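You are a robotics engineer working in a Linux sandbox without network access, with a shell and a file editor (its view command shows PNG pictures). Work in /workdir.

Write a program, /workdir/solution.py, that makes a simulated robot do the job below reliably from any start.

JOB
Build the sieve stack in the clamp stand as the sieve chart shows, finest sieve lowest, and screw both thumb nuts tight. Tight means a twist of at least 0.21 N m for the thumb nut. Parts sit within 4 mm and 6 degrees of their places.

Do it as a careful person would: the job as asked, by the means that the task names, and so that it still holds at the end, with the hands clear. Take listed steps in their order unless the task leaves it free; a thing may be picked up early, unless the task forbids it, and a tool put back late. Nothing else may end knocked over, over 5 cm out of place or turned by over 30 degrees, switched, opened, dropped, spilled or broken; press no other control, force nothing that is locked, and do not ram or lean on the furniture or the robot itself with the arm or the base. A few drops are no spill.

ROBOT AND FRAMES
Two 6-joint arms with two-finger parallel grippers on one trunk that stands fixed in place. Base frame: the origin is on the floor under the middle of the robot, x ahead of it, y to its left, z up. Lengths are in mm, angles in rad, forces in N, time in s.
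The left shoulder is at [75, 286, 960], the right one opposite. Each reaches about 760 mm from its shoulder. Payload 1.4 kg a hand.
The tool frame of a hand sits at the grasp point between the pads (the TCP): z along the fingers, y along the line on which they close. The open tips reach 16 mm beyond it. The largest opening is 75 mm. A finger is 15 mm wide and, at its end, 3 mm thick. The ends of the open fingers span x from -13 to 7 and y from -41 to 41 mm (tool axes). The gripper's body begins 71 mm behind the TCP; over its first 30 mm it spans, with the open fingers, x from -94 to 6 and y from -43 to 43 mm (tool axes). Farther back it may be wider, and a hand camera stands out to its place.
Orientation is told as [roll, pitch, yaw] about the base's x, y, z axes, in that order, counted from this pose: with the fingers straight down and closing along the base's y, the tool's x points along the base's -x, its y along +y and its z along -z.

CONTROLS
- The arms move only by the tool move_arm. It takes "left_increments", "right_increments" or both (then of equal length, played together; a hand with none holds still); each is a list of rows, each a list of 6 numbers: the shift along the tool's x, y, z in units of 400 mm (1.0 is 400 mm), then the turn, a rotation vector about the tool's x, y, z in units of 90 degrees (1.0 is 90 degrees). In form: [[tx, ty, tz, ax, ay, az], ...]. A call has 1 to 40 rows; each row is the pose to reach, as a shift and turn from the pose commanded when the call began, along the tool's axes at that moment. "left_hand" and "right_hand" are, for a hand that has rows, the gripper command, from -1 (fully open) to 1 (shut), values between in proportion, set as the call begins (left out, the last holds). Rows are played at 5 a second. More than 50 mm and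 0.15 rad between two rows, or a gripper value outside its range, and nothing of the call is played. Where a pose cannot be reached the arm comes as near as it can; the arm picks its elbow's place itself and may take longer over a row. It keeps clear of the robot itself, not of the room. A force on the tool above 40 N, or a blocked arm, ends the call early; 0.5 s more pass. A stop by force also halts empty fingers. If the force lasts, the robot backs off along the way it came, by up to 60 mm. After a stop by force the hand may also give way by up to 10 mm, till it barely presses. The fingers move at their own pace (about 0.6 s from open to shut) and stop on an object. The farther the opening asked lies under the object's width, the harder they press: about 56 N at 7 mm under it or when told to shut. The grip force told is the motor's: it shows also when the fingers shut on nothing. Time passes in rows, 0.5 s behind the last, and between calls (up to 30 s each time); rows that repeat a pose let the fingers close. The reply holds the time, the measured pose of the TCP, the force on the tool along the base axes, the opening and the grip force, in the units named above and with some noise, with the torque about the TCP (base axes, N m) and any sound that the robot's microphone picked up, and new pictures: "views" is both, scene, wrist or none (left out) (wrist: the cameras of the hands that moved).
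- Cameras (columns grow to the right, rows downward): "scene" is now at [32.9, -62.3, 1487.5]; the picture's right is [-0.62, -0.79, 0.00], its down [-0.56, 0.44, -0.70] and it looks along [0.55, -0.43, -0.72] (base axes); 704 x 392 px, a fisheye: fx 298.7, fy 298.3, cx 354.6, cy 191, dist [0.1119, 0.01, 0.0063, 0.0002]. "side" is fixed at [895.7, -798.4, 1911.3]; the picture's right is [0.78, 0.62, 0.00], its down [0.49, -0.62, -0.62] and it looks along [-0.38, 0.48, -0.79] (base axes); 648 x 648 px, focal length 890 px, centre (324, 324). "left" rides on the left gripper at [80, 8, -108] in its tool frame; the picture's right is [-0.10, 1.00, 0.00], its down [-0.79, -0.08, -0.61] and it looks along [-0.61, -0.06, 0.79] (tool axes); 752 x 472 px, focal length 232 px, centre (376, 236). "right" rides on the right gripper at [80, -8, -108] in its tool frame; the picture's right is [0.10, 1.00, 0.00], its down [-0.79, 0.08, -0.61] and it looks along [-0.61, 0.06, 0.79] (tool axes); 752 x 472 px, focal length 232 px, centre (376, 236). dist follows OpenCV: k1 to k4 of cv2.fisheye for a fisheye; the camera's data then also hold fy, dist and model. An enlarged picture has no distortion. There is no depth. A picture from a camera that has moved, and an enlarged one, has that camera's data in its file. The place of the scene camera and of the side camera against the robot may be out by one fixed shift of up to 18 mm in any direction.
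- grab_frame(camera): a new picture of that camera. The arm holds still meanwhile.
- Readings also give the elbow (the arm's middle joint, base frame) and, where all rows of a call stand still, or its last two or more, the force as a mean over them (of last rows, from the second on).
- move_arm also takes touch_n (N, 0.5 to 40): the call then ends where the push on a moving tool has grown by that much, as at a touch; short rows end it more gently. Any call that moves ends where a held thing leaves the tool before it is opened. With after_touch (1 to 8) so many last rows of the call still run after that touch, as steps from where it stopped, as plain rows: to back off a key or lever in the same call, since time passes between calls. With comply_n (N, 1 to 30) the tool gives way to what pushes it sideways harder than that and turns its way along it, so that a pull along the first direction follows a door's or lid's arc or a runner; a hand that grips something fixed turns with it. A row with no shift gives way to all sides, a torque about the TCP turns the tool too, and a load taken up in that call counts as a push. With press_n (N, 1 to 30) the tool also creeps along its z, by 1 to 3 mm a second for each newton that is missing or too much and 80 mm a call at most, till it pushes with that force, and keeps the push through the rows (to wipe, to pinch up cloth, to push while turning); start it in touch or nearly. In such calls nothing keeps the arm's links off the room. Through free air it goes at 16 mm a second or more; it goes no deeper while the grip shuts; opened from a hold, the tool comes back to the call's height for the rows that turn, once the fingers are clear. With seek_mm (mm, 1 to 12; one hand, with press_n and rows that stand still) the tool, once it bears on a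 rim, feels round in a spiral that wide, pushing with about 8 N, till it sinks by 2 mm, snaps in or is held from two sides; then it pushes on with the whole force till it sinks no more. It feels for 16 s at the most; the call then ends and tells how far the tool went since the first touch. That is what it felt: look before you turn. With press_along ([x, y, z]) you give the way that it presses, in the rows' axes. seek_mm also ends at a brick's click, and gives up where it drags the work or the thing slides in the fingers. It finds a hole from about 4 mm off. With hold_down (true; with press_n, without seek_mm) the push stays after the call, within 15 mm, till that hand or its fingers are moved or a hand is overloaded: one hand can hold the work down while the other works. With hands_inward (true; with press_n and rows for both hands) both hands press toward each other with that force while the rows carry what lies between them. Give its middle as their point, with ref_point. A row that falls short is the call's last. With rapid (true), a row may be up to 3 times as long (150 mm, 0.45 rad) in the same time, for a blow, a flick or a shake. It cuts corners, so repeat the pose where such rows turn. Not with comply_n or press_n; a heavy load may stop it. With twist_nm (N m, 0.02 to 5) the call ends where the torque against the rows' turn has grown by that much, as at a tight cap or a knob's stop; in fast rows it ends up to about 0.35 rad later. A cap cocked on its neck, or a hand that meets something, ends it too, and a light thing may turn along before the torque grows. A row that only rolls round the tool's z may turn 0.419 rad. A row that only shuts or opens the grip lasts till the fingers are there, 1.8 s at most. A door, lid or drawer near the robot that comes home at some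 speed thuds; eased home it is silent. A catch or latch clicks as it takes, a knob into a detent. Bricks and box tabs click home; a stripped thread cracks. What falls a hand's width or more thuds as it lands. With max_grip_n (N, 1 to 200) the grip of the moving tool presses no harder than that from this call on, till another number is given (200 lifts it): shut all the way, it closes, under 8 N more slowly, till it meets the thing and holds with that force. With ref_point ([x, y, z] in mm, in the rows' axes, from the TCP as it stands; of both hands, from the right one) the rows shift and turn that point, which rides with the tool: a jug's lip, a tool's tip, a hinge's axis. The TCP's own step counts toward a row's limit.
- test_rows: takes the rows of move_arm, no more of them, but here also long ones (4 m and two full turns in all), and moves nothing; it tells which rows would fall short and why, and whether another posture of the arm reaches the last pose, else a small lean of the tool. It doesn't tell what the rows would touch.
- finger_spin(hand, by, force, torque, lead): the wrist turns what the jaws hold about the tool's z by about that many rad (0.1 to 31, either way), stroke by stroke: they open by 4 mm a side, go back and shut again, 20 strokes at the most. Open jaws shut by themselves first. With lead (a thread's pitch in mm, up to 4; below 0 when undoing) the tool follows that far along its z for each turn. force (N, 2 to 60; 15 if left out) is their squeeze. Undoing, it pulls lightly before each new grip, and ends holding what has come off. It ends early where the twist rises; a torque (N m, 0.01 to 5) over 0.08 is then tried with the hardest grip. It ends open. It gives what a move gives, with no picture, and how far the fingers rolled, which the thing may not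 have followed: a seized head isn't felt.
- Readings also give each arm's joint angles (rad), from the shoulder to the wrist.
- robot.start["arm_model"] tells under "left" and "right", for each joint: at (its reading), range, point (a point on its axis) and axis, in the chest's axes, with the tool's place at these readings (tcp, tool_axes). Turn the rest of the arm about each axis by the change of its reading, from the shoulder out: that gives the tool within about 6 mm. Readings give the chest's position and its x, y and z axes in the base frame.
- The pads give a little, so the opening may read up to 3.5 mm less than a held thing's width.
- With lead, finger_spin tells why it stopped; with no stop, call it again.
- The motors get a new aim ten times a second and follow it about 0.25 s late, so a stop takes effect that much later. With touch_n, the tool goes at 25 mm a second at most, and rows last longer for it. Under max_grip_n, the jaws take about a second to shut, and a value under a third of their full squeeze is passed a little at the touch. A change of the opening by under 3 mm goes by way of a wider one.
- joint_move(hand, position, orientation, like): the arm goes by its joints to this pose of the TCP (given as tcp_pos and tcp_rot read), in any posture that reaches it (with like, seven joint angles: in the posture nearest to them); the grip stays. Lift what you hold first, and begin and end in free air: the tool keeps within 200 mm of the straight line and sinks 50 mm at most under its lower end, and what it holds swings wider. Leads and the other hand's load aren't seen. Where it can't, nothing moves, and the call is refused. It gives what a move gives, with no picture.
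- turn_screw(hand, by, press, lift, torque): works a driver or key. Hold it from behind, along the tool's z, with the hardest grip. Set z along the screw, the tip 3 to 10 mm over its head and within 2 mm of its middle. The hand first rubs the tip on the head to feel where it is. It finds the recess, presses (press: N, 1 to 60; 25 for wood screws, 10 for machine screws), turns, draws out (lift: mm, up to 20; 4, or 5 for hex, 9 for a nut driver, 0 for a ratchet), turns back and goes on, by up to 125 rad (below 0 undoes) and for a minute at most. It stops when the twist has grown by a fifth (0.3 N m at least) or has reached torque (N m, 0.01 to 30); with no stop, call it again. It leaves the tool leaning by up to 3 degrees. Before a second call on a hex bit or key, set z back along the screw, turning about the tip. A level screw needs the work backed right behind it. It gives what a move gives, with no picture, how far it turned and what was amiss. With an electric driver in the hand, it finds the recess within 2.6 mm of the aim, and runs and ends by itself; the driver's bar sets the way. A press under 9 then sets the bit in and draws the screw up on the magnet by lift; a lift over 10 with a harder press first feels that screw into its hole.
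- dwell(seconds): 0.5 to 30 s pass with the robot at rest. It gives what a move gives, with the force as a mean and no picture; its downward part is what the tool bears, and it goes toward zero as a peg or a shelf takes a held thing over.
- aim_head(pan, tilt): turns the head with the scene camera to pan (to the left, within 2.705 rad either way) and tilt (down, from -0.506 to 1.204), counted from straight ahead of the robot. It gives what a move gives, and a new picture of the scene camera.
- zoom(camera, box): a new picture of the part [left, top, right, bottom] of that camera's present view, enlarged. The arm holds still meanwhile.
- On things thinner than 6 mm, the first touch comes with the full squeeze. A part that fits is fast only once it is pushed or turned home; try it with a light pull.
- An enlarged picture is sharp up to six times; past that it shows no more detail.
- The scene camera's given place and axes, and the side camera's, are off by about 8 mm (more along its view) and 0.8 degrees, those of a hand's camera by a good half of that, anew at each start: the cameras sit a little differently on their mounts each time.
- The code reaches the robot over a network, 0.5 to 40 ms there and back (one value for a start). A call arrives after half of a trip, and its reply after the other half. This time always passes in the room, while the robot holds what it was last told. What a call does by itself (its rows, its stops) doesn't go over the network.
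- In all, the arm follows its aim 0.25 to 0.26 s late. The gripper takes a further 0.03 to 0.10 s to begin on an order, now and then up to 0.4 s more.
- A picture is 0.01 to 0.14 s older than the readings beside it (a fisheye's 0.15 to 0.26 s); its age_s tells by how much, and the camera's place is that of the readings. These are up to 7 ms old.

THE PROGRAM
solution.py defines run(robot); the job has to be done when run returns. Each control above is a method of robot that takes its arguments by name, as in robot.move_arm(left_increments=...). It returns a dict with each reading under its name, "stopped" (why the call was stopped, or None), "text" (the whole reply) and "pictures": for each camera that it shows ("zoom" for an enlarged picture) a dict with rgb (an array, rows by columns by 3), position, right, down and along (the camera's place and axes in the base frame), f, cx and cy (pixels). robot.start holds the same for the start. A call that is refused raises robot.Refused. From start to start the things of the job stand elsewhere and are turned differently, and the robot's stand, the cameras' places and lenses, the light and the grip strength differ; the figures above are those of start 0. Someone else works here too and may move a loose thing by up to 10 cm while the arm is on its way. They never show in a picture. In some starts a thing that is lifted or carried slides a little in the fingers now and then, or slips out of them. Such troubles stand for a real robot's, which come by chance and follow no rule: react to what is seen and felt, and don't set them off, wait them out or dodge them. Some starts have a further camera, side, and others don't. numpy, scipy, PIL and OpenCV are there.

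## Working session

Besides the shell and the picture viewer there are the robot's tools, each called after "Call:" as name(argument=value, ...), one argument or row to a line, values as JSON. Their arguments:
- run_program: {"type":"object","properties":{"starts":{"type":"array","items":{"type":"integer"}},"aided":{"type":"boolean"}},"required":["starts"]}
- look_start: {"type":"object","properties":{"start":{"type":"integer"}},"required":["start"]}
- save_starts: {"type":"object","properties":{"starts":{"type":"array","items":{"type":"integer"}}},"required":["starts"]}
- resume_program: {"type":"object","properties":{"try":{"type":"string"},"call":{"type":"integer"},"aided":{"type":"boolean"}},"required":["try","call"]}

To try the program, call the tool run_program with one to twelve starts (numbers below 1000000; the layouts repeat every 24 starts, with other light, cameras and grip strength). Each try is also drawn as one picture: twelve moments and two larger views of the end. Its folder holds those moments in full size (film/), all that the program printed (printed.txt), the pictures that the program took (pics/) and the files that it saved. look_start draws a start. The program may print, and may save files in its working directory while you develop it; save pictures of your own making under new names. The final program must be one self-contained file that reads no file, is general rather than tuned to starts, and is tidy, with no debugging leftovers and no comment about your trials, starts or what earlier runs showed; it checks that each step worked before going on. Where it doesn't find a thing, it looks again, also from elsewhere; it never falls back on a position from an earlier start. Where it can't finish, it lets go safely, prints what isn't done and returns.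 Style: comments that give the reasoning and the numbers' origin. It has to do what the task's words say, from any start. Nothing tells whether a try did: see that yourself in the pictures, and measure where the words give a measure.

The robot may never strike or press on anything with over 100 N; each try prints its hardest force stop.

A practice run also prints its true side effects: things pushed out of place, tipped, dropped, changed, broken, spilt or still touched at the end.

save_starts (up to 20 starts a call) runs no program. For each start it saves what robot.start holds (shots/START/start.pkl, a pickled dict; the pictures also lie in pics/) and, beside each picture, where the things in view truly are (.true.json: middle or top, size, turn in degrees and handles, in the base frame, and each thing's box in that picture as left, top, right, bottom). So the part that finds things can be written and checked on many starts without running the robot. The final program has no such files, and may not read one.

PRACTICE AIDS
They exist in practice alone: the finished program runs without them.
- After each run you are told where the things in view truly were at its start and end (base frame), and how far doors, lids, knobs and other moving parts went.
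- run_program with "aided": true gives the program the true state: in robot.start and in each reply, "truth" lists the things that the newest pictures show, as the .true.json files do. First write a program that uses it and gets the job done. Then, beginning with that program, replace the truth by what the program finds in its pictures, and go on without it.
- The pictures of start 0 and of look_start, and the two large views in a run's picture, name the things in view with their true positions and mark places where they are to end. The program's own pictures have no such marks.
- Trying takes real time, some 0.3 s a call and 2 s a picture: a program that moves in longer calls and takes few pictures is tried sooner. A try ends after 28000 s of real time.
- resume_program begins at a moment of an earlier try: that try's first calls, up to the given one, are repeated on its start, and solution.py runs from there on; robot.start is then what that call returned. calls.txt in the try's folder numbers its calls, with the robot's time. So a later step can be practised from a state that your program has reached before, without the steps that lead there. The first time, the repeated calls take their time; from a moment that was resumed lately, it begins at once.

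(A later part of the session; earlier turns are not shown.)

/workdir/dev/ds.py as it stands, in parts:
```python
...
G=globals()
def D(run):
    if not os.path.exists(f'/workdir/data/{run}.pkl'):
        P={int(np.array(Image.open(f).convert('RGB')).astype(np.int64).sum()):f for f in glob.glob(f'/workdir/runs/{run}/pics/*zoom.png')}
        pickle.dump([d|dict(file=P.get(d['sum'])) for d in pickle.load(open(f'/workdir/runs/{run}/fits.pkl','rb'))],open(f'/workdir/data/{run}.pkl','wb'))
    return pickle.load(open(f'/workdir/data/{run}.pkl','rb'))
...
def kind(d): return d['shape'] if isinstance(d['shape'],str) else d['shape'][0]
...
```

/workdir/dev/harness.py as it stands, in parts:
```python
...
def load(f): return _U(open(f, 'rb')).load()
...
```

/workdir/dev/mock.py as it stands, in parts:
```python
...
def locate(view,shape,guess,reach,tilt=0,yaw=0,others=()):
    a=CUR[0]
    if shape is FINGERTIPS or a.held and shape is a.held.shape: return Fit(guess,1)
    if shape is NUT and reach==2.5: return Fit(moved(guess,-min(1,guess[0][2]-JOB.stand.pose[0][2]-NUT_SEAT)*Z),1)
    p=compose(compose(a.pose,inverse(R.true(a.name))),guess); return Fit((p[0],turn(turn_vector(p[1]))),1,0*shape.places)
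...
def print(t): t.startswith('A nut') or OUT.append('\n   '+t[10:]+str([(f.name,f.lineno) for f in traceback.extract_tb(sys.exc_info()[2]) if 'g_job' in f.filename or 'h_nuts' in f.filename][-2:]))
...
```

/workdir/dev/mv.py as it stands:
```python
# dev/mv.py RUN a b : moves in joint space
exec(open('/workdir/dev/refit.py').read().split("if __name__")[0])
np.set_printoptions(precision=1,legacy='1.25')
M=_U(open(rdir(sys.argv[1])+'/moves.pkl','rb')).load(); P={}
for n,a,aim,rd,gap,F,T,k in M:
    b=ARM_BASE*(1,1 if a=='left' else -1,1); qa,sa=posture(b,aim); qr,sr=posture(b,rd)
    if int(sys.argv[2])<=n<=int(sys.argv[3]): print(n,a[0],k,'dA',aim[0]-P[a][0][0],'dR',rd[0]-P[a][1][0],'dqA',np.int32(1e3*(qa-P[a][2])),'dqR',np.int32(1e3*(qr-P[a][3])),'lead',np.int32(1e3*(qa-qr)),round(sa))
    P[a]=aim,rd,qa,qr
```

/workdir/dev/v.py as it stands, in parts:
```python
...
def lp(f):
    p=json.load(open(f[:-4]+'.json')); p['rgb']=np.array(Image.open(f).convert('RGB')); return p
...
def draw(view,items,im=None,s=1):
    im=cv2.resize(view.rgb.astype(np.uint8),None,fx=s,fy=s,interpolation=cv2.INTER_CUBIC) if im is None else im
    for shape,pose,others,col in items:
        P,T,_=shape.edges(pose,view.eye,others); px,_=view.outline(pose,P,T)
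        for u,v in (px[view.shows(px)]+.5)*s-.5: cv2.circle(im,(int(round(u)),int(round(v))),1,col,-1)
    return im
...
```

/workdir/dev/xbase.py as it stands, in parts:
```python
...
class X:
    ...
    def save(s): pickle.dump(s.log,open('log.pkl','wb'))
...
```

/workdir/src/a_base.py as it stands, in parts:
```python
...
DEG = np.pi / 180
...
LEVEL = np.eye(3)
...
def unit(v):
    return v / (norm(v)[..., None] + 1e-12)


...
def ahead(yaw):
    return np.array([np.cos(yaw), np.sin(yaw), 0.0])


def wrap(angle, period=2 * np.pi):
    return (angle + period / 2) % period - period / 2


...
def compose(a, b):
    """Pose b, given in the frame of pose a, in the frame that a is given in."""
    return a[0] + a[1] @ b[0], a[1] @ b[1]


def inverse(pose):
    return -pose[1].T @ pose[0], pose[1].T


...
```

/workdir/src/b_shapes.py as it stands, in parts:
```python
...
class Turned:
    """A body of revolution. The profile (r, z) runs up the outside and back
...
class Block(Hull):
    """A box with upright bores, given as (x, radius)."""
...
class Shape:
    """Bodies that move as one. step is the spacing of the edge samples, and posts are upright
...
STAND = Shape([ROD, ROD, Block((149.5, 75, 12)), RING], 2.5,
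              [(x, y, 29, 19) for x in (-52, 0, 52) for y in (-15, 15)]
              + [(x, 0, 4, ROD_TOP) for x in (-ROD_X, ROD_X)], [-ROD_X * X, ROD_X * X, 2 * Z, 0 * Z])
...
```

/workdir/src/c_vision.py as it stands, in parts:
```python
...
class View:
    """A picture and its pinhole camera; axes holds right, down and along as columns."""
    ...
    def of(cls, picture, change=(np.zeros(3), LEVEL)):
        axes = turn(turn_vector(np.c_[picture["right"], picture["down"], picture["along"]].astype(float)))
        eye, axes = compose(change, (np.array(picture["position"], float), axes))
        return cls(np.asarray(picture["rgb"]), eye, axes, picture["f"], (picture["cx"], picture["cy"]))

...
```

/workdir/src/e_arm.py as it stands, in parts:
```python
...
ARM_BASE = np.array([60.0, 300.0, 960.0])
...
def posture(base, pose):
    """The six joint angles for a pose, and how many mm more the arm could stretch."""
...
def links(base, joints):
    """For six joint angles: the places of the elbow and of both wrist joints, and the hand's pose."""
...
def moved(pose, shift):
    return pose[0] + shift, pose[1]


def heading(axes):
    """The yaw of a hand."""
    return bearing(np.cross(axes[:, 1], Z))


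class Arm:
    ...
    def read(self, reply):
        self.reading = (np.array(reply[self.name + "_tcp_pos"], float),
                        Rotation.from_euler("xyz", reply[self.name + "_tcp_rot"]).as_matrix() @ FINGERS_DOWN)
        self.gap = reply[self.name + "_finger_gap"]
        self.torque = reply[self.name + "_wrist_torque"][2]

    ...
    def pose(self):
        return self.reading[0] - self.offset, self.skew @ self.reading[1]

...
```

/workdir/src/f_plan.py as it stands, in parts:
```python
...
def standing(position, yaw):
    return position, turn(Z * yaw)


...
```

View /tmp/s.png

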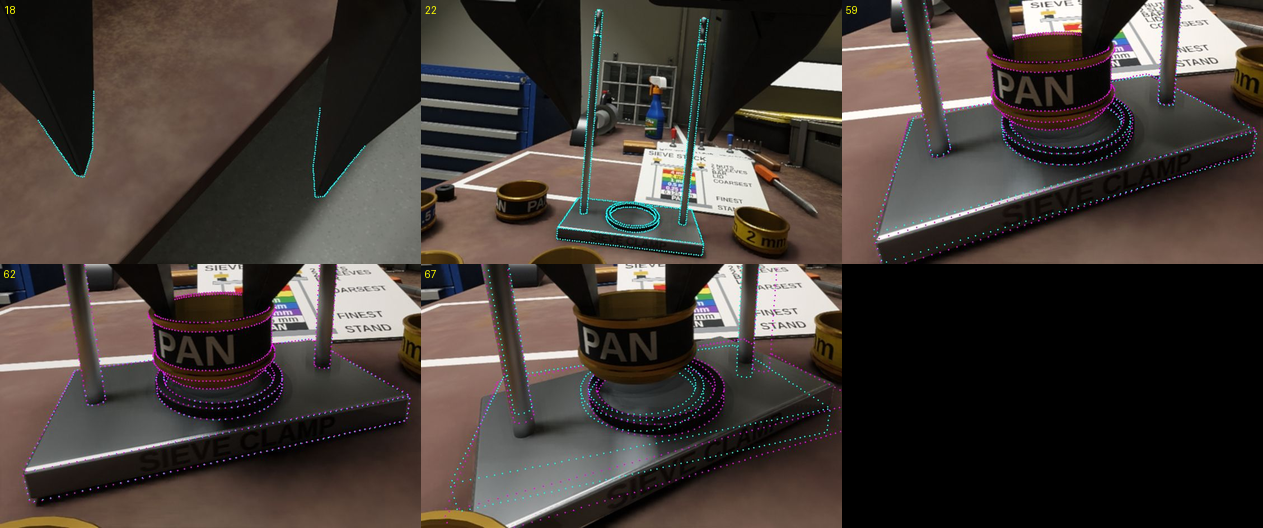

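```bash
cd /workdir && export OMP_NUM_THREADS=1 OPENBLAS_NUM_THREADS=1; cat dev/v.py; cat > /tmp/a.py <<'E'
exec(open('/workdir/dev/ds.py').read())
np.set_printoptions(precision=1,suppress=True,legacy='1.25')
for run,a,b in (('034_start53',30,140),('034_start50',30,90)):
  for d in D(run):
    if a<=d['n']<=b and kind(d) in('STAND','ASM'):
        g=[(s,p) for s,p in d['others'] if not isinstance(s,str) and s[0]=='GRIPPER'][0]
        hand=compose(inverse(d['pose']),g[1])  # hand in stand frame
        out=[]
        for x in (-58,58):
            P=np.array([(x,0,z) for z in range(14,247,2)]); T=(P-hand[0])@hand[1]
            m=(T[:,0]>-98)&(T[:,2]<-50)
            out.append(T[m][np.argmin(abs(T[m,1]))] if m.any() else None)
        print(d['n'],f"s{d['support']:.2f}",'hand',hand[0],'yaw',round(wrap(heading(hand[1])-np.pi/2,np.pi)/DEG,1),'roll',round(hand[1][2,1]/DEG,1),'rods in tool',*out, round(g[0][1],1))
E
python3 /tmp/a.py; python3 dev/mv.py 034_start53 34 67 2>&1 | cut -c1-200 | tail -40
```

```text
import sys,glob,json,pickle,time,os
from PIL import Image
for _f in sorted(glob.glob('/workdir/src/*.py')): exec(compile(open(_f).read(),_f,'exec'))
np.set_printoptions(precision=2,suppress=True,linewidth=170)
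def pf(r,n): return glob.glob(f'/workdir/runs/{r}*/pics/{n:03d}_*.png')[0] if '_' not in r else glob.glob(f'/workdir/runs/{r}/pics/{n:03d}_*.png')[0]
def lp(f):
    p=json.load(open(f[:-4]+'.json')); p['rgb']=np.array(Image.open(f).convert('RGB')); return p
def reading(r,h): return np.array(r[h+'_tcp_pos'],float),Rotation.from_euler('xyz',r[h+'_tcp_rot']).as_matrix()@FINGERS_DOWN
def handpics(run):
    d=glob.glob(f'/workdir/runs/{run}*')[0] if '_' not in run else '/workdir/runs/'+run
    L=pickle.load(open(d+'/log.pkl','rb')); F=[(f,json.load(open(f[:-4]+'.json'))) for f in sorted(glob.glob(d+'/pics/*.png'))]; last=None
    for n,k,r,t in L:
        if 'left_tcp_pos' in r: last=r
        if n in('zoom','grab_frame') and k['camera'] in('left','right'):
            m=list(r['pictures'].values())[0]
            f=[f for f,j in F if np.allclose(j['position'],m['position'],atol=.06) and abs(j['f']-m['f'])<.1 and abs(j['cx']-m['cx'])<.1]
            if f and last: yield f[0],k['camera'],last,r.get('truth')
def draw(view,items,im=None,s=1):
    im=cv2.resize(view.rgb.astype(np.uint8),None,fx=s,fy=s,interpolation=cv2.INTER_CUBIC) if im is None else im
    for shape,pose,others,col in items:
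        P,T,_=shape.edges(pose,view.eye,others); px,_=view.outline(pose,P,T)
        for u,v in (px[view.shows(px)]+.5)*s-.5: cv2.circle(im,(int(round(u)),int(round(v))),1,col,-1)
    return im
def tile(ims,out='/tmp/s.png',nc=3):
    w=max(i.shape[1] for i in ims);h=max(i.shape[0] for i in ims);nc=min(nc,len(ims));nr=(len(ims)+nc-1)//nc
    W=np.zeros((h*nr,w*nc,3),np.uint8)
    for k,i in enumerate(ims): W[h*(k//nc):h*(k//nc)+i.shape[0],w*(k%nc):w*(k%nc)+i.shape[1]]=i if i.ndim==3 else i[...,None]
    Image.fromarray(W).save(out)
def around(view,im,P,w,h,s=1,flip=True):
    u,v=((view.pixels(P)+.5)*s).astype(int); u=int(np.clip(u,w//2,im.shape[1]-w//2)); v=int(np.clip(v,h//2,im.shape[0]-h//2))
    c=im[max(v-h//2,0):v+h//2,max(u-w//2,0):u+w//2]; return np.ascontiguousarray(c[::-1,::-1] if flip else c)
def tpose(t): return np.array([*t['centre'][:2],t['centre'][2]-t['size'][2]/2],float),turn(Z*t['yaw']*DEG)
35 s0.61 hand [ 4.4 68.4 70.8] yaw -9.6 roll 0.4 rods in tool None None 35.0
38 s0.53 hand [ 3.6 -1.  56.9] yaw -8.1 roll -0.5 rods in tool [-49.6 -61.7 -50.9] [ -97.8   52.4 -138.7] 35.0
38 s0.53 hand [ 3.6 -1.  56.8] yaw -8.1 roll -0.4 rods in tool [-49.8 -61.6 -50.9] [ -97.9   52.5 -138.7] 35.0
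43 s0.51 hand [ 2.7 -3.9 50.5] yaw -9.5 roll -0.4 rods in tool [-45.1 -61.  -50.1] [ -97.4   52.6 -151.8] 35.1
43 s0.52 hand [ 2.7 -3.9 50.4] yaw -9.5 roll -0.5 rods in tool [-45.1 -61.  -50.1] [ -97.3   52.5 -152. ] 35.1
48 s0.48 hand [ 0.1  0.  49.9] yaw -8.1 roll -0.1 rods in tool [-49.  -57.7 -50.6] [ -96.9   56.9 -140.2] 35.1
48 s0.48 hand [ 0.1  0.1 49.9] yaw -8.0 roll -0.1 rods in tool [-49.1 -57.6 -50.6] [ -97.2   57.1 -140. ] 35.1
51 s0.49 hand [-1.7 -1.8 46.7] yaw -9.3 roll -0.4 rods in tool [-50.3 -56.3 -50.6] [ -97.7   57.6 -139.2] 35.1
51 s0.48 hand [-1.4 -3.  46.3] yaw -8.7 roll -0.6 rods in tool [-47.4 -57.1 -50.6] [ -98.    56.6 -142.2] 35.1
54 s0.50 hand [ 5.   3.  54.7] yaw -9.1 roll 1.0 rods in tool [ -97.2  -59.2 -112.8] [-29.8  53.8 -50.4] 35.1
54 s0.53 hand [ 3.5 -0.1 52.2] yaw -10.1 roll 0.5 rods in tool [ -96.8  -59.4 -110.2] [-27.   54.1 -51.6] 35.1
59 s0.36 hand [ 4.  -4.7 51.2] yaw -11.7 roll 0.4 rods in tool [ -97.2  -60.6 -118.8] [-18.6  52.3 -51.5] 35.4
59 s0.49 hand [ 4.5 -6.4 50.2] yaw -13.9 roll -0.4 rods in tool [-47.9 -62.6 -50.9] [ -97.7   49.1 -166.5] 35.4
62 s0.51 hand [ 1.9 -1.4 51. ] yaw -8.7 roll -0.8 rods in tool [-49.1 -60.3 -50.8] [ -97.3   53.  -141.8] 35.4
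62 s0.52 hand [ 1.9 -1.4 51. ] yaw -8.8 roll -0.7 rods in tool [-49.4 -60.3 -50.5] [ -97.9   53.  -141.4] 35.4
67 s0.21 hand [ 1.2 -2.3 57.9] yaw -7.5 roll -0.5 rods in tool [-45.6 -59.5 -50.1] [ -97.7   54.6 -142.5] 35.6
67 s0.29 hand [  3.4 -14.5  51.5] yaw -10.7 roll 0.2 rods in tool [ -96.8  -62.5 -130.8] [ -7.6  51.1 -50. ] 35.6
94 s0.63 hand [  7.  157.  154.7] yaw 0.6 roll -0.9 rods in tool None None 14.9
95 s0.63 hand [ 10.1 157.3 153.2] yaw -0.3 roll -0.7 rods in tool None None 14.9
98 s0.62 hand [  3.3 155.9 153. ] yaw -2.5 roll 0.6 rods in tool None None 74.9
99 s0.60 hand [  1.1 156.8 148.2] yaw -1.8 roll 0.8 rods in tool None None 74.9
113 s0.60 hand [-0.1 64.9 75.6] yaw -8.0 roll -0.1 rods in tool None None 35.3
116 s0.55 hand [-0.7  0.3 58. ] yaw -7.7 roll -0.6 rods in tool [-50.5 -57.5 -51.1] [ -97.2   56.5 -135.5] 35.3
116 s0.55 hand [-0.7  0.3 58. ] yaw -7.7 roll -0.6 rods in tool [-50.5 -57.5 -51.1] [ -97.1   56.4 -135.6] 35.3
120 s0.56 hand [-0.3  0.2 49.1] yaw -8.2 roll -0.3 rods in tool [-49.8 -57.5 -50.7] [ -97.1   56.7 -138.8] 35.2
123 s0.51 hand [-0.2 -0.6 41.7] yaw -8.0 roll -0.1 rods in tool [-48.8 -57.5 -51.1] [ -97.1   57.3 -140.2] 35.3
123 s0.51 hand [-0.2 -0.6 41.7] yaw -8.0 roll -0.1 rods in tool [-48.8 -57.5 -51.1] [ -97.1   57.3 -140.3] 35.3
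127 s0.58 hand [11.5 79.4 75.1] yaw -7.4 roll 0.1 rods in tool None None 15.3
35 s0.70 hand [ 1.2 72.1 66.1] yaw -7.9 roll -0.6 rods in tool None None 35.4
38 s0.53 hand [ 0.4  1.5 57.8] yaw -8.0 roll -0.5 rods in tool [-62.7 -58.2 -50.2] [ -96.7   56.1 -107.9] 35.8
38 s0.56 hand [ 0.4  1.6 57.9] yaw -8.2 roll -0.5 rods in tool [-64.8 -58.3 -50.6] [ -97.8   56.  -106.8] 35.8
40 s0.59 hand [-0.2 -0.4 53.5] yaw -8.0 roll -0.6 rods in tool [-59.6 -58.1 -50.7] [ -97.5   56.1 -113. ] 35.8
43 s0.56 hand [-0.2 -1.5 46.2] yaw -7.9 roll -0.4 rods in tool [-56.7 -58.  -50.1] [ -96.9   56.4 -115.2] 35.8
45 s0.48 hand [ 0.9  0.4 56.8] yaw -7.0 roll -0.2 rods in tool [-58.1 -58.6 -51.2] [ -97.    56.3 -113.8] 35.8
45 s0.56 hand [ 1.  -0.1 56.6] yaw -7.9 roll -0.1 rods in tool [-58.8 -58.6 -50.7] [ -96.7   56.1 -114.2] 35.8
48 s0.60 hand [ 0.  -1.  53.1] yaw -7.9 roll -0.5 rods in tool [-57.8 -58.2 -50.5] [ -97.9   56.1 -115.7] 35.9
51 s0.57 hand [ 0.1 -1.2 45. ] yaw -8.0 roll -0.3 rods in tool [-57.4 -58.2 -51.3] [ -98.    56.3 -118.3] 35.9
55 s0.63 hand [ 7.2 74.5 73.3] yaw -7.1 roll -0.9 rods in tool None None 14.8
73 s0.63 hand [-3.9 72.3 93.7] yaw 9.0 roll 0.6 rods in tool None None 35.1
76 s0.57 hand [ 1.6  1.7 80.1] yaw 8.4 roll 0.3 rods in tool [ -93.8  -58.5 -137.4] [-50.8  55.9 -51.5] 35.1
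78 s0.58 hand [ 0.6 -0.6 73.9] yaw 8.0 roll -0.1 rods in tool [-28.  -58.  -51.5] [ -97.7   56.7 -116.8] 35.1
81 s0.59 hand [-0.3 -1.1 65.7] yaw 7.9 roll 0.1 rods in tool [ -97.   -56.9 -145.2] [-46.4  57.9 -50.6] 35.1
85 s0.60 hand [-11.9  71.9  98.8] yaw 7.3 roll -0.0 rods in tool None None 15.2
34 l 13 dA [ -76.1 -125.7   -9.5] dR [ -78.7 -128.9   -7.1] dqA [-422   68  -87  139  377 -545] dqR [-428   61  -88  146  366 -535] lead [  4   2  -1   2  10 -10] 167
36 l 2 dA [  5.7  -8.1 -10.4] dR [  3.2  -4.2 -11.7] dqA [ -7  37   2 -65  15 -26] dqR [ -5  36   1 -44  18 -29] lead [  2   3   0 -19   7  -7] 167
37 l 7 dA [60.7  3.7 -3.1] dR [66.4  2.4 -1.5] dqA [ 108  152 -245   82  -74  114] dqR [ 112  153 -242   54  -62   92] lead [-1  2 -3  8 -4 13] 123
39 l 2 dA [ 1.3 -1.8 -6.3] dR [ 1.4 -2.7 -4.4] dqA [ -4  24 -16   2  16 -25] dqR [ -2  20 -17   3   0   0] lead [ -3   6  -2   7  12 -11] 120
40 l 2 dA [ 1.4 -2.1  0.1] dR [ 0.5 -1.4  0. ] dqA [ -1   0   2 -15   0  -1] dqR [-1  2 -3 -1  0  0] lead [ -2   4   3  -6  11 -12] 121
41 l 2 dA [-2.1  1.7  0.2] dR [-1.3  1.5 -1.2] dqA [ 0 -4  2 11  1 -1] dqR [-1 -1  6  0  9 -6] lead [-1  1  0  5  3 -7] 121
42 l 2 dA [-1.2 -1.4 -1.5] dR [-0.6 -0.6 -0.6] dqA [  1   3  -3   3 -19  18] dqR [  1   2  -5   7 -11   1] lead [-1  3  1  1 -4  8] 121
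44 l 2 dA [ 3.  -5.2  6.7] dR [-3.2 -2.9 -0.1] dqA [-15 -10   7 -26  44 -46] dqR [-14  -4  12 -11  25 -26] lead [ -2  -3  -4 -13  14 -11] 122
45 l 2 dA [-4.1  4.4 -6.6] dR [0.2 0.7 0. ] dqA [ 1 11 -5 28  1  0] dqR [-1  1 -2  3  9 -4] lead [ 0  7 -7 10  6 -7] 121
46 l 2 dA [-0.5 -2.2  0.3] dR [-0.6  0.4  0. ] dqA [  1   0  -1  -1 -20  17] dqR [ 1  2 -9 17 -5  0] lead [ 0  4  0 -7 -8  8] 121
47 l 2 dA [ 4.2 -2.9  5.2] dR [ 0.5 -0.7  0.5] dqA [  0  -8   5 -26   5   0] dqR [  0  -2   5 -10  -3   1] lead [ -1  -1   0 -23   0   7] 121
49 l 2 dA [-0.3  0.6 -9. ] dR [ 3.1 -1.9 -3.6] dqA [  2  18   3 -14  -2  -9] dqR [  1  10   4 -30   0  -1] lead [ 0  6  0 -7 -2  0] 122
50 l 2 dA [-3.7  2.4 -5.8] dR [-0.6  1.3 -2. ] dqA [ 0  7  4  7 -3  9] dqR [ 1  1  6 -4  0  3] lead [-1 13 -2  4 -5  5] 123
52 l 3 dA [ 1.8 -0.5 19.6] dR [-3.4  3.1  8.2] dqA [  0 -36 -20  46   6  -6] dqR [  0 -16 -19  60   0   0] lead [ -2  -6  -3 -10   0   0] 119
53 l 2 dA [ 3.5 -4.7  2.7] dR [-0.4 -0.6  0.4] dqA [  0  -2   2 -28  -6   1] dqR [ 0  0 -3  5 -2  0] lead [ -2  -9   3 -44  -3   2] 120
55 l 2 dA [ -6.5   5.  -10.7] dR [ 2.4 -4.2 -1.1] dqA [ -6  26 -20  57  28 -52] dqR [ -4  14 -18   2  11 -37] lead [ -4   2   0  10  13 -13] 117
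56 l 2 dA [-0.2  0.2  4.1] dR [-0.7  0.5  1.4] dqA [  0 -11   3   2   1  -1] dqR [-1 -2 -3 10  3 -3] lead [ -3  -6   7   2  11 -12] 117
57 l 2 dA [ 2.7 -4.1 -1.6] dR [-1.8  0.5 -2.8] dqA [  0   6   2 -27 -10   0] dqR [ -1   0  14 -12   0   0] lead [ -1   1  -4 -12   0 -10] 118
58 l 2 dA [-3.5  3.5 -2.4] dR [-0.6  0.9 -0.4] dqA [ 1  2 -5 28 -2  1] dqR [ 0  1 -2  8  0  0] lead [ 0  2 -6  8 -1 -9] 117
60 l 3 dA [-5.5 -3.  -0.3] dR [-5.7 -3.4  0.9] dqA [ -33   10  -15   39   90 -119] dqR [ -28    4  -12   37   72 -113] lead [ -4   8  -9   9  16 -15] 114
61 l 2 dA [ 0.5 -0.7  0.1] dR [ 0.  -1.2  0. ] dqA [ 0  1 -2 -1  2 -1] dqR [-2  3 -6  5  2 -5] lead [ -3   6  -5   3  15 -11] 114
63 l 2 dA [-0.8 -1.6  0. ] dR [-0.2 -4.   1.5] dqA [ -3  15 -34  43   4 -15] dqR [ -8  14 -34  36  11 -20] lead [ 1  7 -5 10  8 -7] 108
64 l 2 dA [-1.3  0.3 -1. ] dR [ 1.   1.3 -0.4] dqA [  3  -1   2   0 -20  20] dqR [ 4  0  0  0 -4  1] lead [ 0  5 -1 11 -7 12] 109
65 l 2 dA [-0.3  0.1  0.8] dR [-0.1 -0.1  0.1] dqA [ 0 -2  1  0  0  1] dqR [0 0 0 0 0 0] lead [ 0  3  0 11 -7 14] 109
66 l 2 dA [-0.3  0.4 -0.6] dR [0.  0.1 0. ] dqA [ 0  0  0  0 -1  2] dqR [0 0 0 0 0 0] lead [ 0  4  0 11 -8 16] 109
```

```bash
cd /workdir; sed -n 54,68p runs/034_start53/calls.txt | cut -c1-200; cat > solution.py <<'E'
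import numpy as np
from PIL import Image
def run(robot):
    def st(r):
        for t in r.get('truth') or []:
            if 'stand' in t['name'] or 'pan' in t['name']: print(round(r.get('t',0),1), t['name'], t['centre'], t['yaw'], t.get('tilt'))
    r = robot.grab_frame(camera='left'); st(r); Image.fromarray(np.asarray(r['pictures']['left']['rgb'])[::-1,::-1]).save('L.png')
    r = robot.grab_frame(camera='scene'); st(r); Image.fromarray(np.asarray(r['pictures']['scene']['rgb'])).save('S.png')
    b = [t for t in r['truth'] if 'stand' in t['name']][0]; print(b)
    r = robot.zoom(camera='scene', box=[270,130,400,260]); Image.fromarray(np.asarray(r['pictures']['zoom']['rgb'])).save('Z.png')
    for k in range(3):
        robot.dwell(seconds=3); st(robot.grab_frame(camera='left'))
E
```

```text
54 119.8 s zoom
55 122.9 s move_arm
56 123.8 s move_arm
57 124.7 s move_arm
58 125.6 s move_arm
59 125.6 s zoom
60 128.9 s move_arm
61 129.9 s move_arm
62 129.9 s zoom
63 133.0 s move_arm
64 133.9 s move_arm
65 134.8 s move_arm
66 135.7 s move_arm
67 135.7 s zoom
68 138.8 s move_arm
```

Call:
resume_program(
  try="034_start53",
  call=63,
  aided=true,
)

```text
start 53: the program ran to its end; ended at 144 s after 9 calls; force stops 0; side effects: sieve pan is still touched; sieve stand is still touched; picture: runs/035_start53/film.png
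truly, at the start (base frame, mm): sieve pan middle [473.0, 147.0, 790.0], turned -14.0 degrees; test sieve middle [323.0, 139.0, 790.0], turned 2.0 degrees; test sieve middle [420.0, -257.0, 790.0], turned -109.0 degrees; test sieve middle [408.0, 237.0, 790.0], turned 23.0 degrees; test sieve middle [348.0, 46.0, 790.0], turned -70.0 degrees; test sieve middle [470.0, -136.0, 790.0], turned -92.0 degrees; test sieve middle [310.0, 231.0, 790.0], turned -132.0 degrees; sieve lid middle [321.0, -207.0, 786.0], turned 28.0 degrees; clamp bar middle [315.0, -78.0, 781.0], turned -90.0 degrees; spacer sleeve middle [481.0, 254.0, 783.0], turned 93.0 degrees; spacer sleeve middle [326.0, -282.0, 783.0], turned 143.0 degrees; thumb nut middle [369.0, -112.0, 782.0], turned -101.0 degrees; thumb nut middle [393.0, -187.0, 782.0], turned 72.0 degrees; clamp stand middle [465.0, 10.0, 898.0], turned -90.0 degrees; sieve chart middle [584.0, -85.0, 803.0], turned -92.0 degrees
truly, at the end (base frame, mm): sieve pan middle [457.0, -1.0, 815.0], turned 10.0 degrees; test sieve middle [323.0, 139.0, 790.0], turned 2.0 degrees; test sieve middle [420.0, -257.0, 790.0], turned -109.0 degrees; test sieve middle [408.0, 237.0, 790.0], turned 23.0 degrees; test sieve middle [348.0, 46.0, 790.0], turned -70.0 degrees; test sieve middle [470.0, -136.0, 790.0], turned -92.0 degrees; test sieve middle [310.0, 231.0, 790.0], turned -132.0 degrees; sieve lid middle [321.0, -207.0, 786.0], turned 28.0 degrees; clamp bar middle [315.0, -78.0, 781.0], turned -90.0 degrees; spacer sleeve middle [481.0, 254.0, 783.0], turned 93.0 degrees; spacer sleeve middle [326.0, -282.0, 783.0], turned 143.0 degrees; thumb nut middle [369.0, -112.0, 782.0], turned -101.0 degrees; thumb nut middle [393.0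, -187.0, 782.0], turned 72.0 degrees; clamp stand middle [444.0, -8.0, 898.0], turned -67.0 degrees; sieve chart middle [584.0, -85.0, 803.0], turned -92.0 degrees; low spot switch middle [730.0, -49.0, 840.0], turned to 18.0 degrees (shut -18.0, open 18.0)
truly, parts that move: low spot switch turns from -18 (shut) to 18 (open) degrees: 18 at the start, 18 to 18 on the way, 18 at the end
0 sieve pan [456.0, -1.0, 815.0] 10.0 0
0 clamp stand [444.0, -8.0, 898.0] -67.0 0
0 sieve pan [456.0, -1.0, 815.0] 10.0 0
0 clamp stand [444.0, -8.0, 898.0] -67.0 0
{'name': 'clamp stand', 'centre': [444.0, -8.0, 898.0], 'size': [150.0, 75.0, 246.0], 'yaw': -67.0, 'tilt': 0, 'foot_top_z': [775.0, 1021.0]}
0 sieve pan [456.0, -1.0, 815.0] 10.0 0
0 clamp stand [444.0, -8.0, 898.0] -67.0 0
0 sieve pan [456.0, -1.0, 815.0] 10.0 0
0 clamp stand [444.0, -8.0, 898.0] -67.0 0
0 sieve pan [457.0, -1.0, 815.0] 10.0 1
0 clamp stand [444.0, -8.0, 898.0] -67.0 0
```

```bash
cd /workdir/runs/035_start53 && python3 -c "
from PIL import Image
W=Image.new('RGB',(1456,864))
W.paste(Image.open('L.png'),(0,0));W.paste(Image.open('S.png'),(0,472));W.paste(Image.open('Z.png'),(752,0));W.save('/tmp/s.png')"
```

```text
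(no output)
```

View /tmp/s.png

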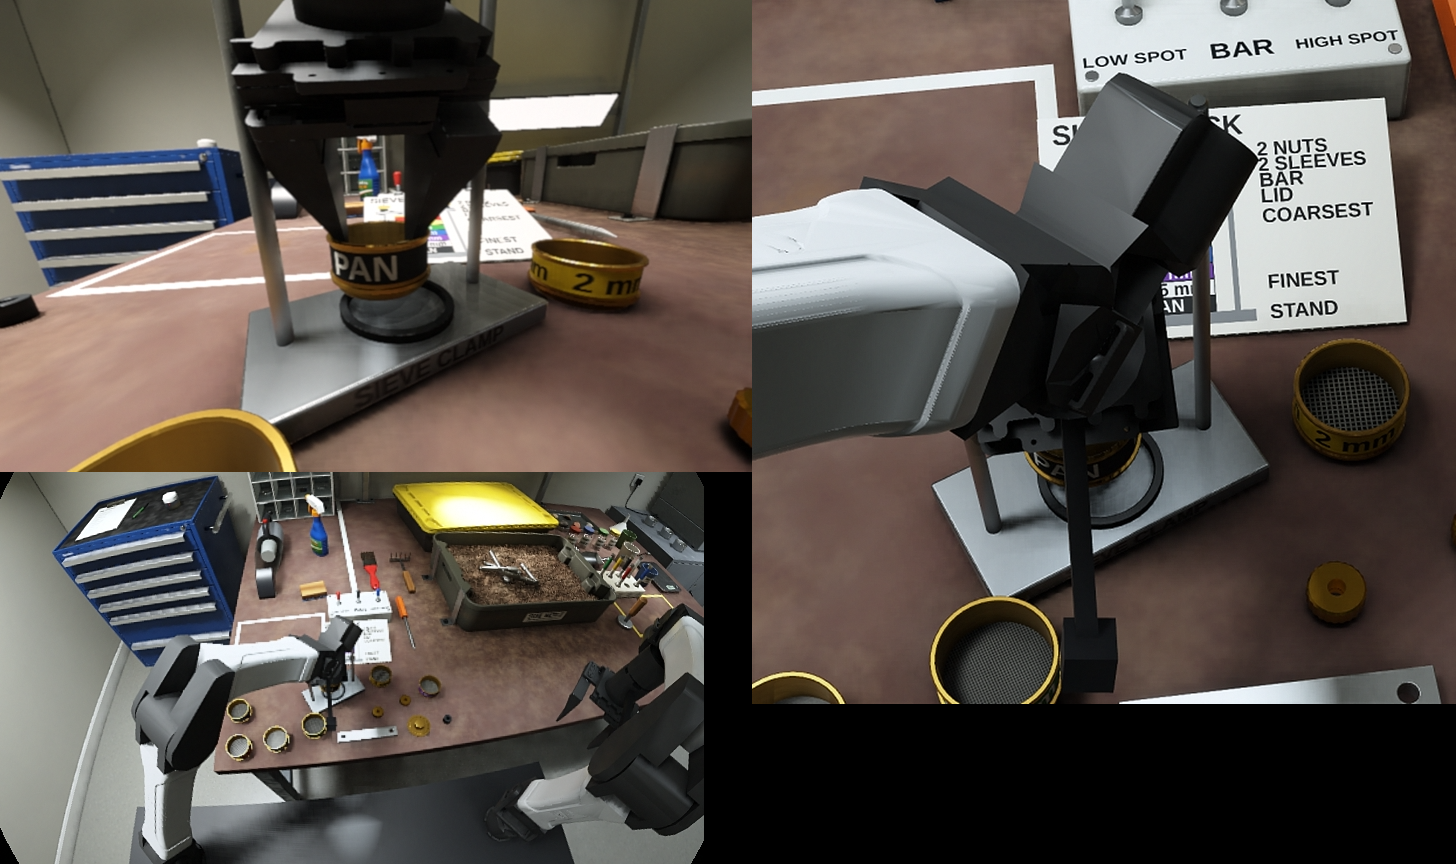

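```bash
cd /workdir && export OMP_NUM_THREADS=1 OPENBLAS_NUM_THREADS=1; ls runs/035_start53/pics; cat > /tmp/a.py <<'E'
exec(open('/workdir/dev/ds.py').read())
np.set_printoptions(precision=1,suppress=True,legacy='1.25')
class U(pickle.Unpickler):
    def persistent_load(s,k): return G.get(k)
M=U(open('/workdir/runs/034_start53/moves.pkl','rb')).load()
R={m[0]:m for m in M}
b=ARM_BASE
for d in D('034_start53'):
    if 36<=d['n']<=260 and kind(d) in('STAND','ASM') and d['support']>0.45 and d['reach']==7:
        m=R[max(k for k in R if k<=d['n'])]; b=ARM_BASE*(1,1 if m[1]=='left' else -1,1)
        q,_=posture(b,m[3]); pl,tool=links(b,q)
        g=[(s,p) for s,p in d['others'] if not isinstance(s,str) and s[0]=='GRIPPER'][0]
        st=compose(tool,compose(inverse(g[1]),d['pose']))
        w=unit(pl[2]-pl[1]); ac=ahead(q[0]+np.pi/2); up=np.cross(w,ac)
        print(d['n'],m[1],np.round(q/DEG),*[(st[0]+st[1]@(x,0,246)-pl[2])@np.c_[w,ac,up] for x in(-58,58)])
m=R[63]; q,_=posture(ARM_BASE,m[3]); pl,tool=links(ARM_BASE,q)
v=View.of(lp(glob.glob('/workdir/runs/035_start53/pics/*zoom.png')[0]))
w=unit(pl[2]-pl[1]); ac=ahead(q[0]+np.pi/2); up=np.cross(w,ac)
f=locate(v,STAND,standing(np.array([444,-8,775.]),-67*DEG),25,0,3*DEG); print(f.pose[0],f.support)
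sh=f.pose[0]-(444,-8,775)
pan=compose(tool,(np.array([17.5,0,20.5]),LEVEL))[0]; sh=sh+np.array([456,-1,800])-pan; print(sh)
cyl=lambda r,a,b:Shape([Turned([(0,a),(r,a),(r,b),(0,b)],(1,2))],3)
im=draw(v,[(STAND,f.pose,(),(0,255,255)),(cyl(31,40,95),(pl[2]+sh,np.c_[w,ac,up]),(),(255,0,255)),(cyl(33,-45,45),(pl[1]+sh,np.c_[up,w,ac]),(),(0,255,0)),
 (Shape([Block((24,24,24))],2),compose(moved(tool,sh),(np.array([92,9,-134.]),LEVEL)),(),(255,255,0))],s=1.5)
Image.fromarray(im).save('/tmp/s.png')
E
python3 /tmp/a.py
```

```text
081_left.json
081_left.png
082_scene.json
082_scene.png
083_zoom.json
083_zoom.png
085_left.json
085_left.png
088_left.json
088_left.png
090_left.json
090_left.png
38 left [-39.  37.  95.  15.  18. -25.] [ 28.9 -15.2  97.6] [-12.3  75.3  37.8]
43 left [-39.  39.  94.  15.  18. -25.] [ 20.2 -17.2  96.8] [-21.5  71.3  34.4]
48 left [-40.  38.  94.  15.  20. -27.] [19.6 -8.5 98.9] [-22.3  79.   35.3]
51 left [-40.  39.  95.  13.  20. -27.] [ 19.1  -5.5 103.1] [-24.6  80.5  38.6]
54 left [-40.  38.  93.  17.  20. -27.] [22.3 -9.3 96.9] [-17.9  77.   30.6]
62 left [-42.  39.  92.  20.  25. -36.] [ 16.9   5.3 101.9] [-29.5  77.4  23.9]
116 left [-46.  43.  82.  35.  33. -55.] [ 3.3 39.3 92.8] [-35.9  80.3  -8.4]
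120 left [-45.  44.  82.  34.  32. -55.] [-4.9 37.7 95.2] [-43.7  78.8  -6. ]
123 left [-45.  45.  82.  34.  33. -55.] [-13.   37.3  96.6] [-51.   78.2  -5.1]
145 right [38. 29. 99. 14. -2.  1.] [ 24.6 -56.8  38.3] [41.7 56.2 58.1]
149 right [ 39.  30. 102.  10.  -2.   0.] [ 18.9 -56.3  45.4] [36.9 56.6 65.5]
151 right [ 39.  30. 102.  10.  -2.   1.] [ 17.7 -58.5  44.4] [36.5 54.1 65. ]
154 right [ 39.  30. 103.   8.  -3.   1.] [ 11.8 -59.1  50.5] [30.5 53.6 71. ]
173 right [ 38.  24. 103.  11.  -0.   1.] [ 51.7 -54.3  36. ] [69.7 58.9 53.9]
175 right [ 38.  26. 103.  11.   0.   1.] [ 42.3 -52.1  36.1] [60.8 60.9 54.5]
178 right [ 38.  26. 104.   8.  -1.   1.] [ 36.7 -53.   42.4] [55.9 59.9 61. ]
198 left [-45.  39.  71.  51.  33. -54.] [71.5 35.4 64.2] [ 33.5  77.9 -36.8]
200 left [-45.  39.  73.  48.  32. -54.] [63.4 34.7 67.8] [ 25.1  77.8 -32.8]
203 left [-45.  40.  74.  47.  33. -54.] [54.4 37.4 69.8] [ 16.3  79.9 -31.2]
224 right [39. 24. 90. 28. -5.  4.] [ 82.9 -63.2  -2.3] [101.4  49.4  18.8]
228 right [39. 24. 93. 25. -5.  4.] [ 75.6 -62.9   4.3] [94.5 49.5 25.5]
231 right [39. 25. 94. 23. -5.  4.] [ 70.1 -64.9   6.7] [89.4 47.4 28.5]
233 right [39. 24. 92. 27. -5.  4.] [ 81.7 -65.5  -0.3] [100.9  46.9  21.3]
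235 right [39. 24. 92. 26. -4.  4.] [ 77.1 -65.2   1.5] [95.9 47.2 23.4]
239 right [39. 24. 92. 25. -5.  4.] [ 76.2 -65.3   2.4] [95.5 47.  24.1]
242 right [39. 24. 92. 25. -5.  4.] [ 78.3 -63.2   2.2] [97.5 49.2 23.5]
245 right [39. 25. 94. 24. -5.  4.] [ 70.5 -63.    7.4] [89.7 49.4 28.8]
[439.5  -3.4 789. ] 0.40146073446943975
[-5.2  3.4 14.8]
```

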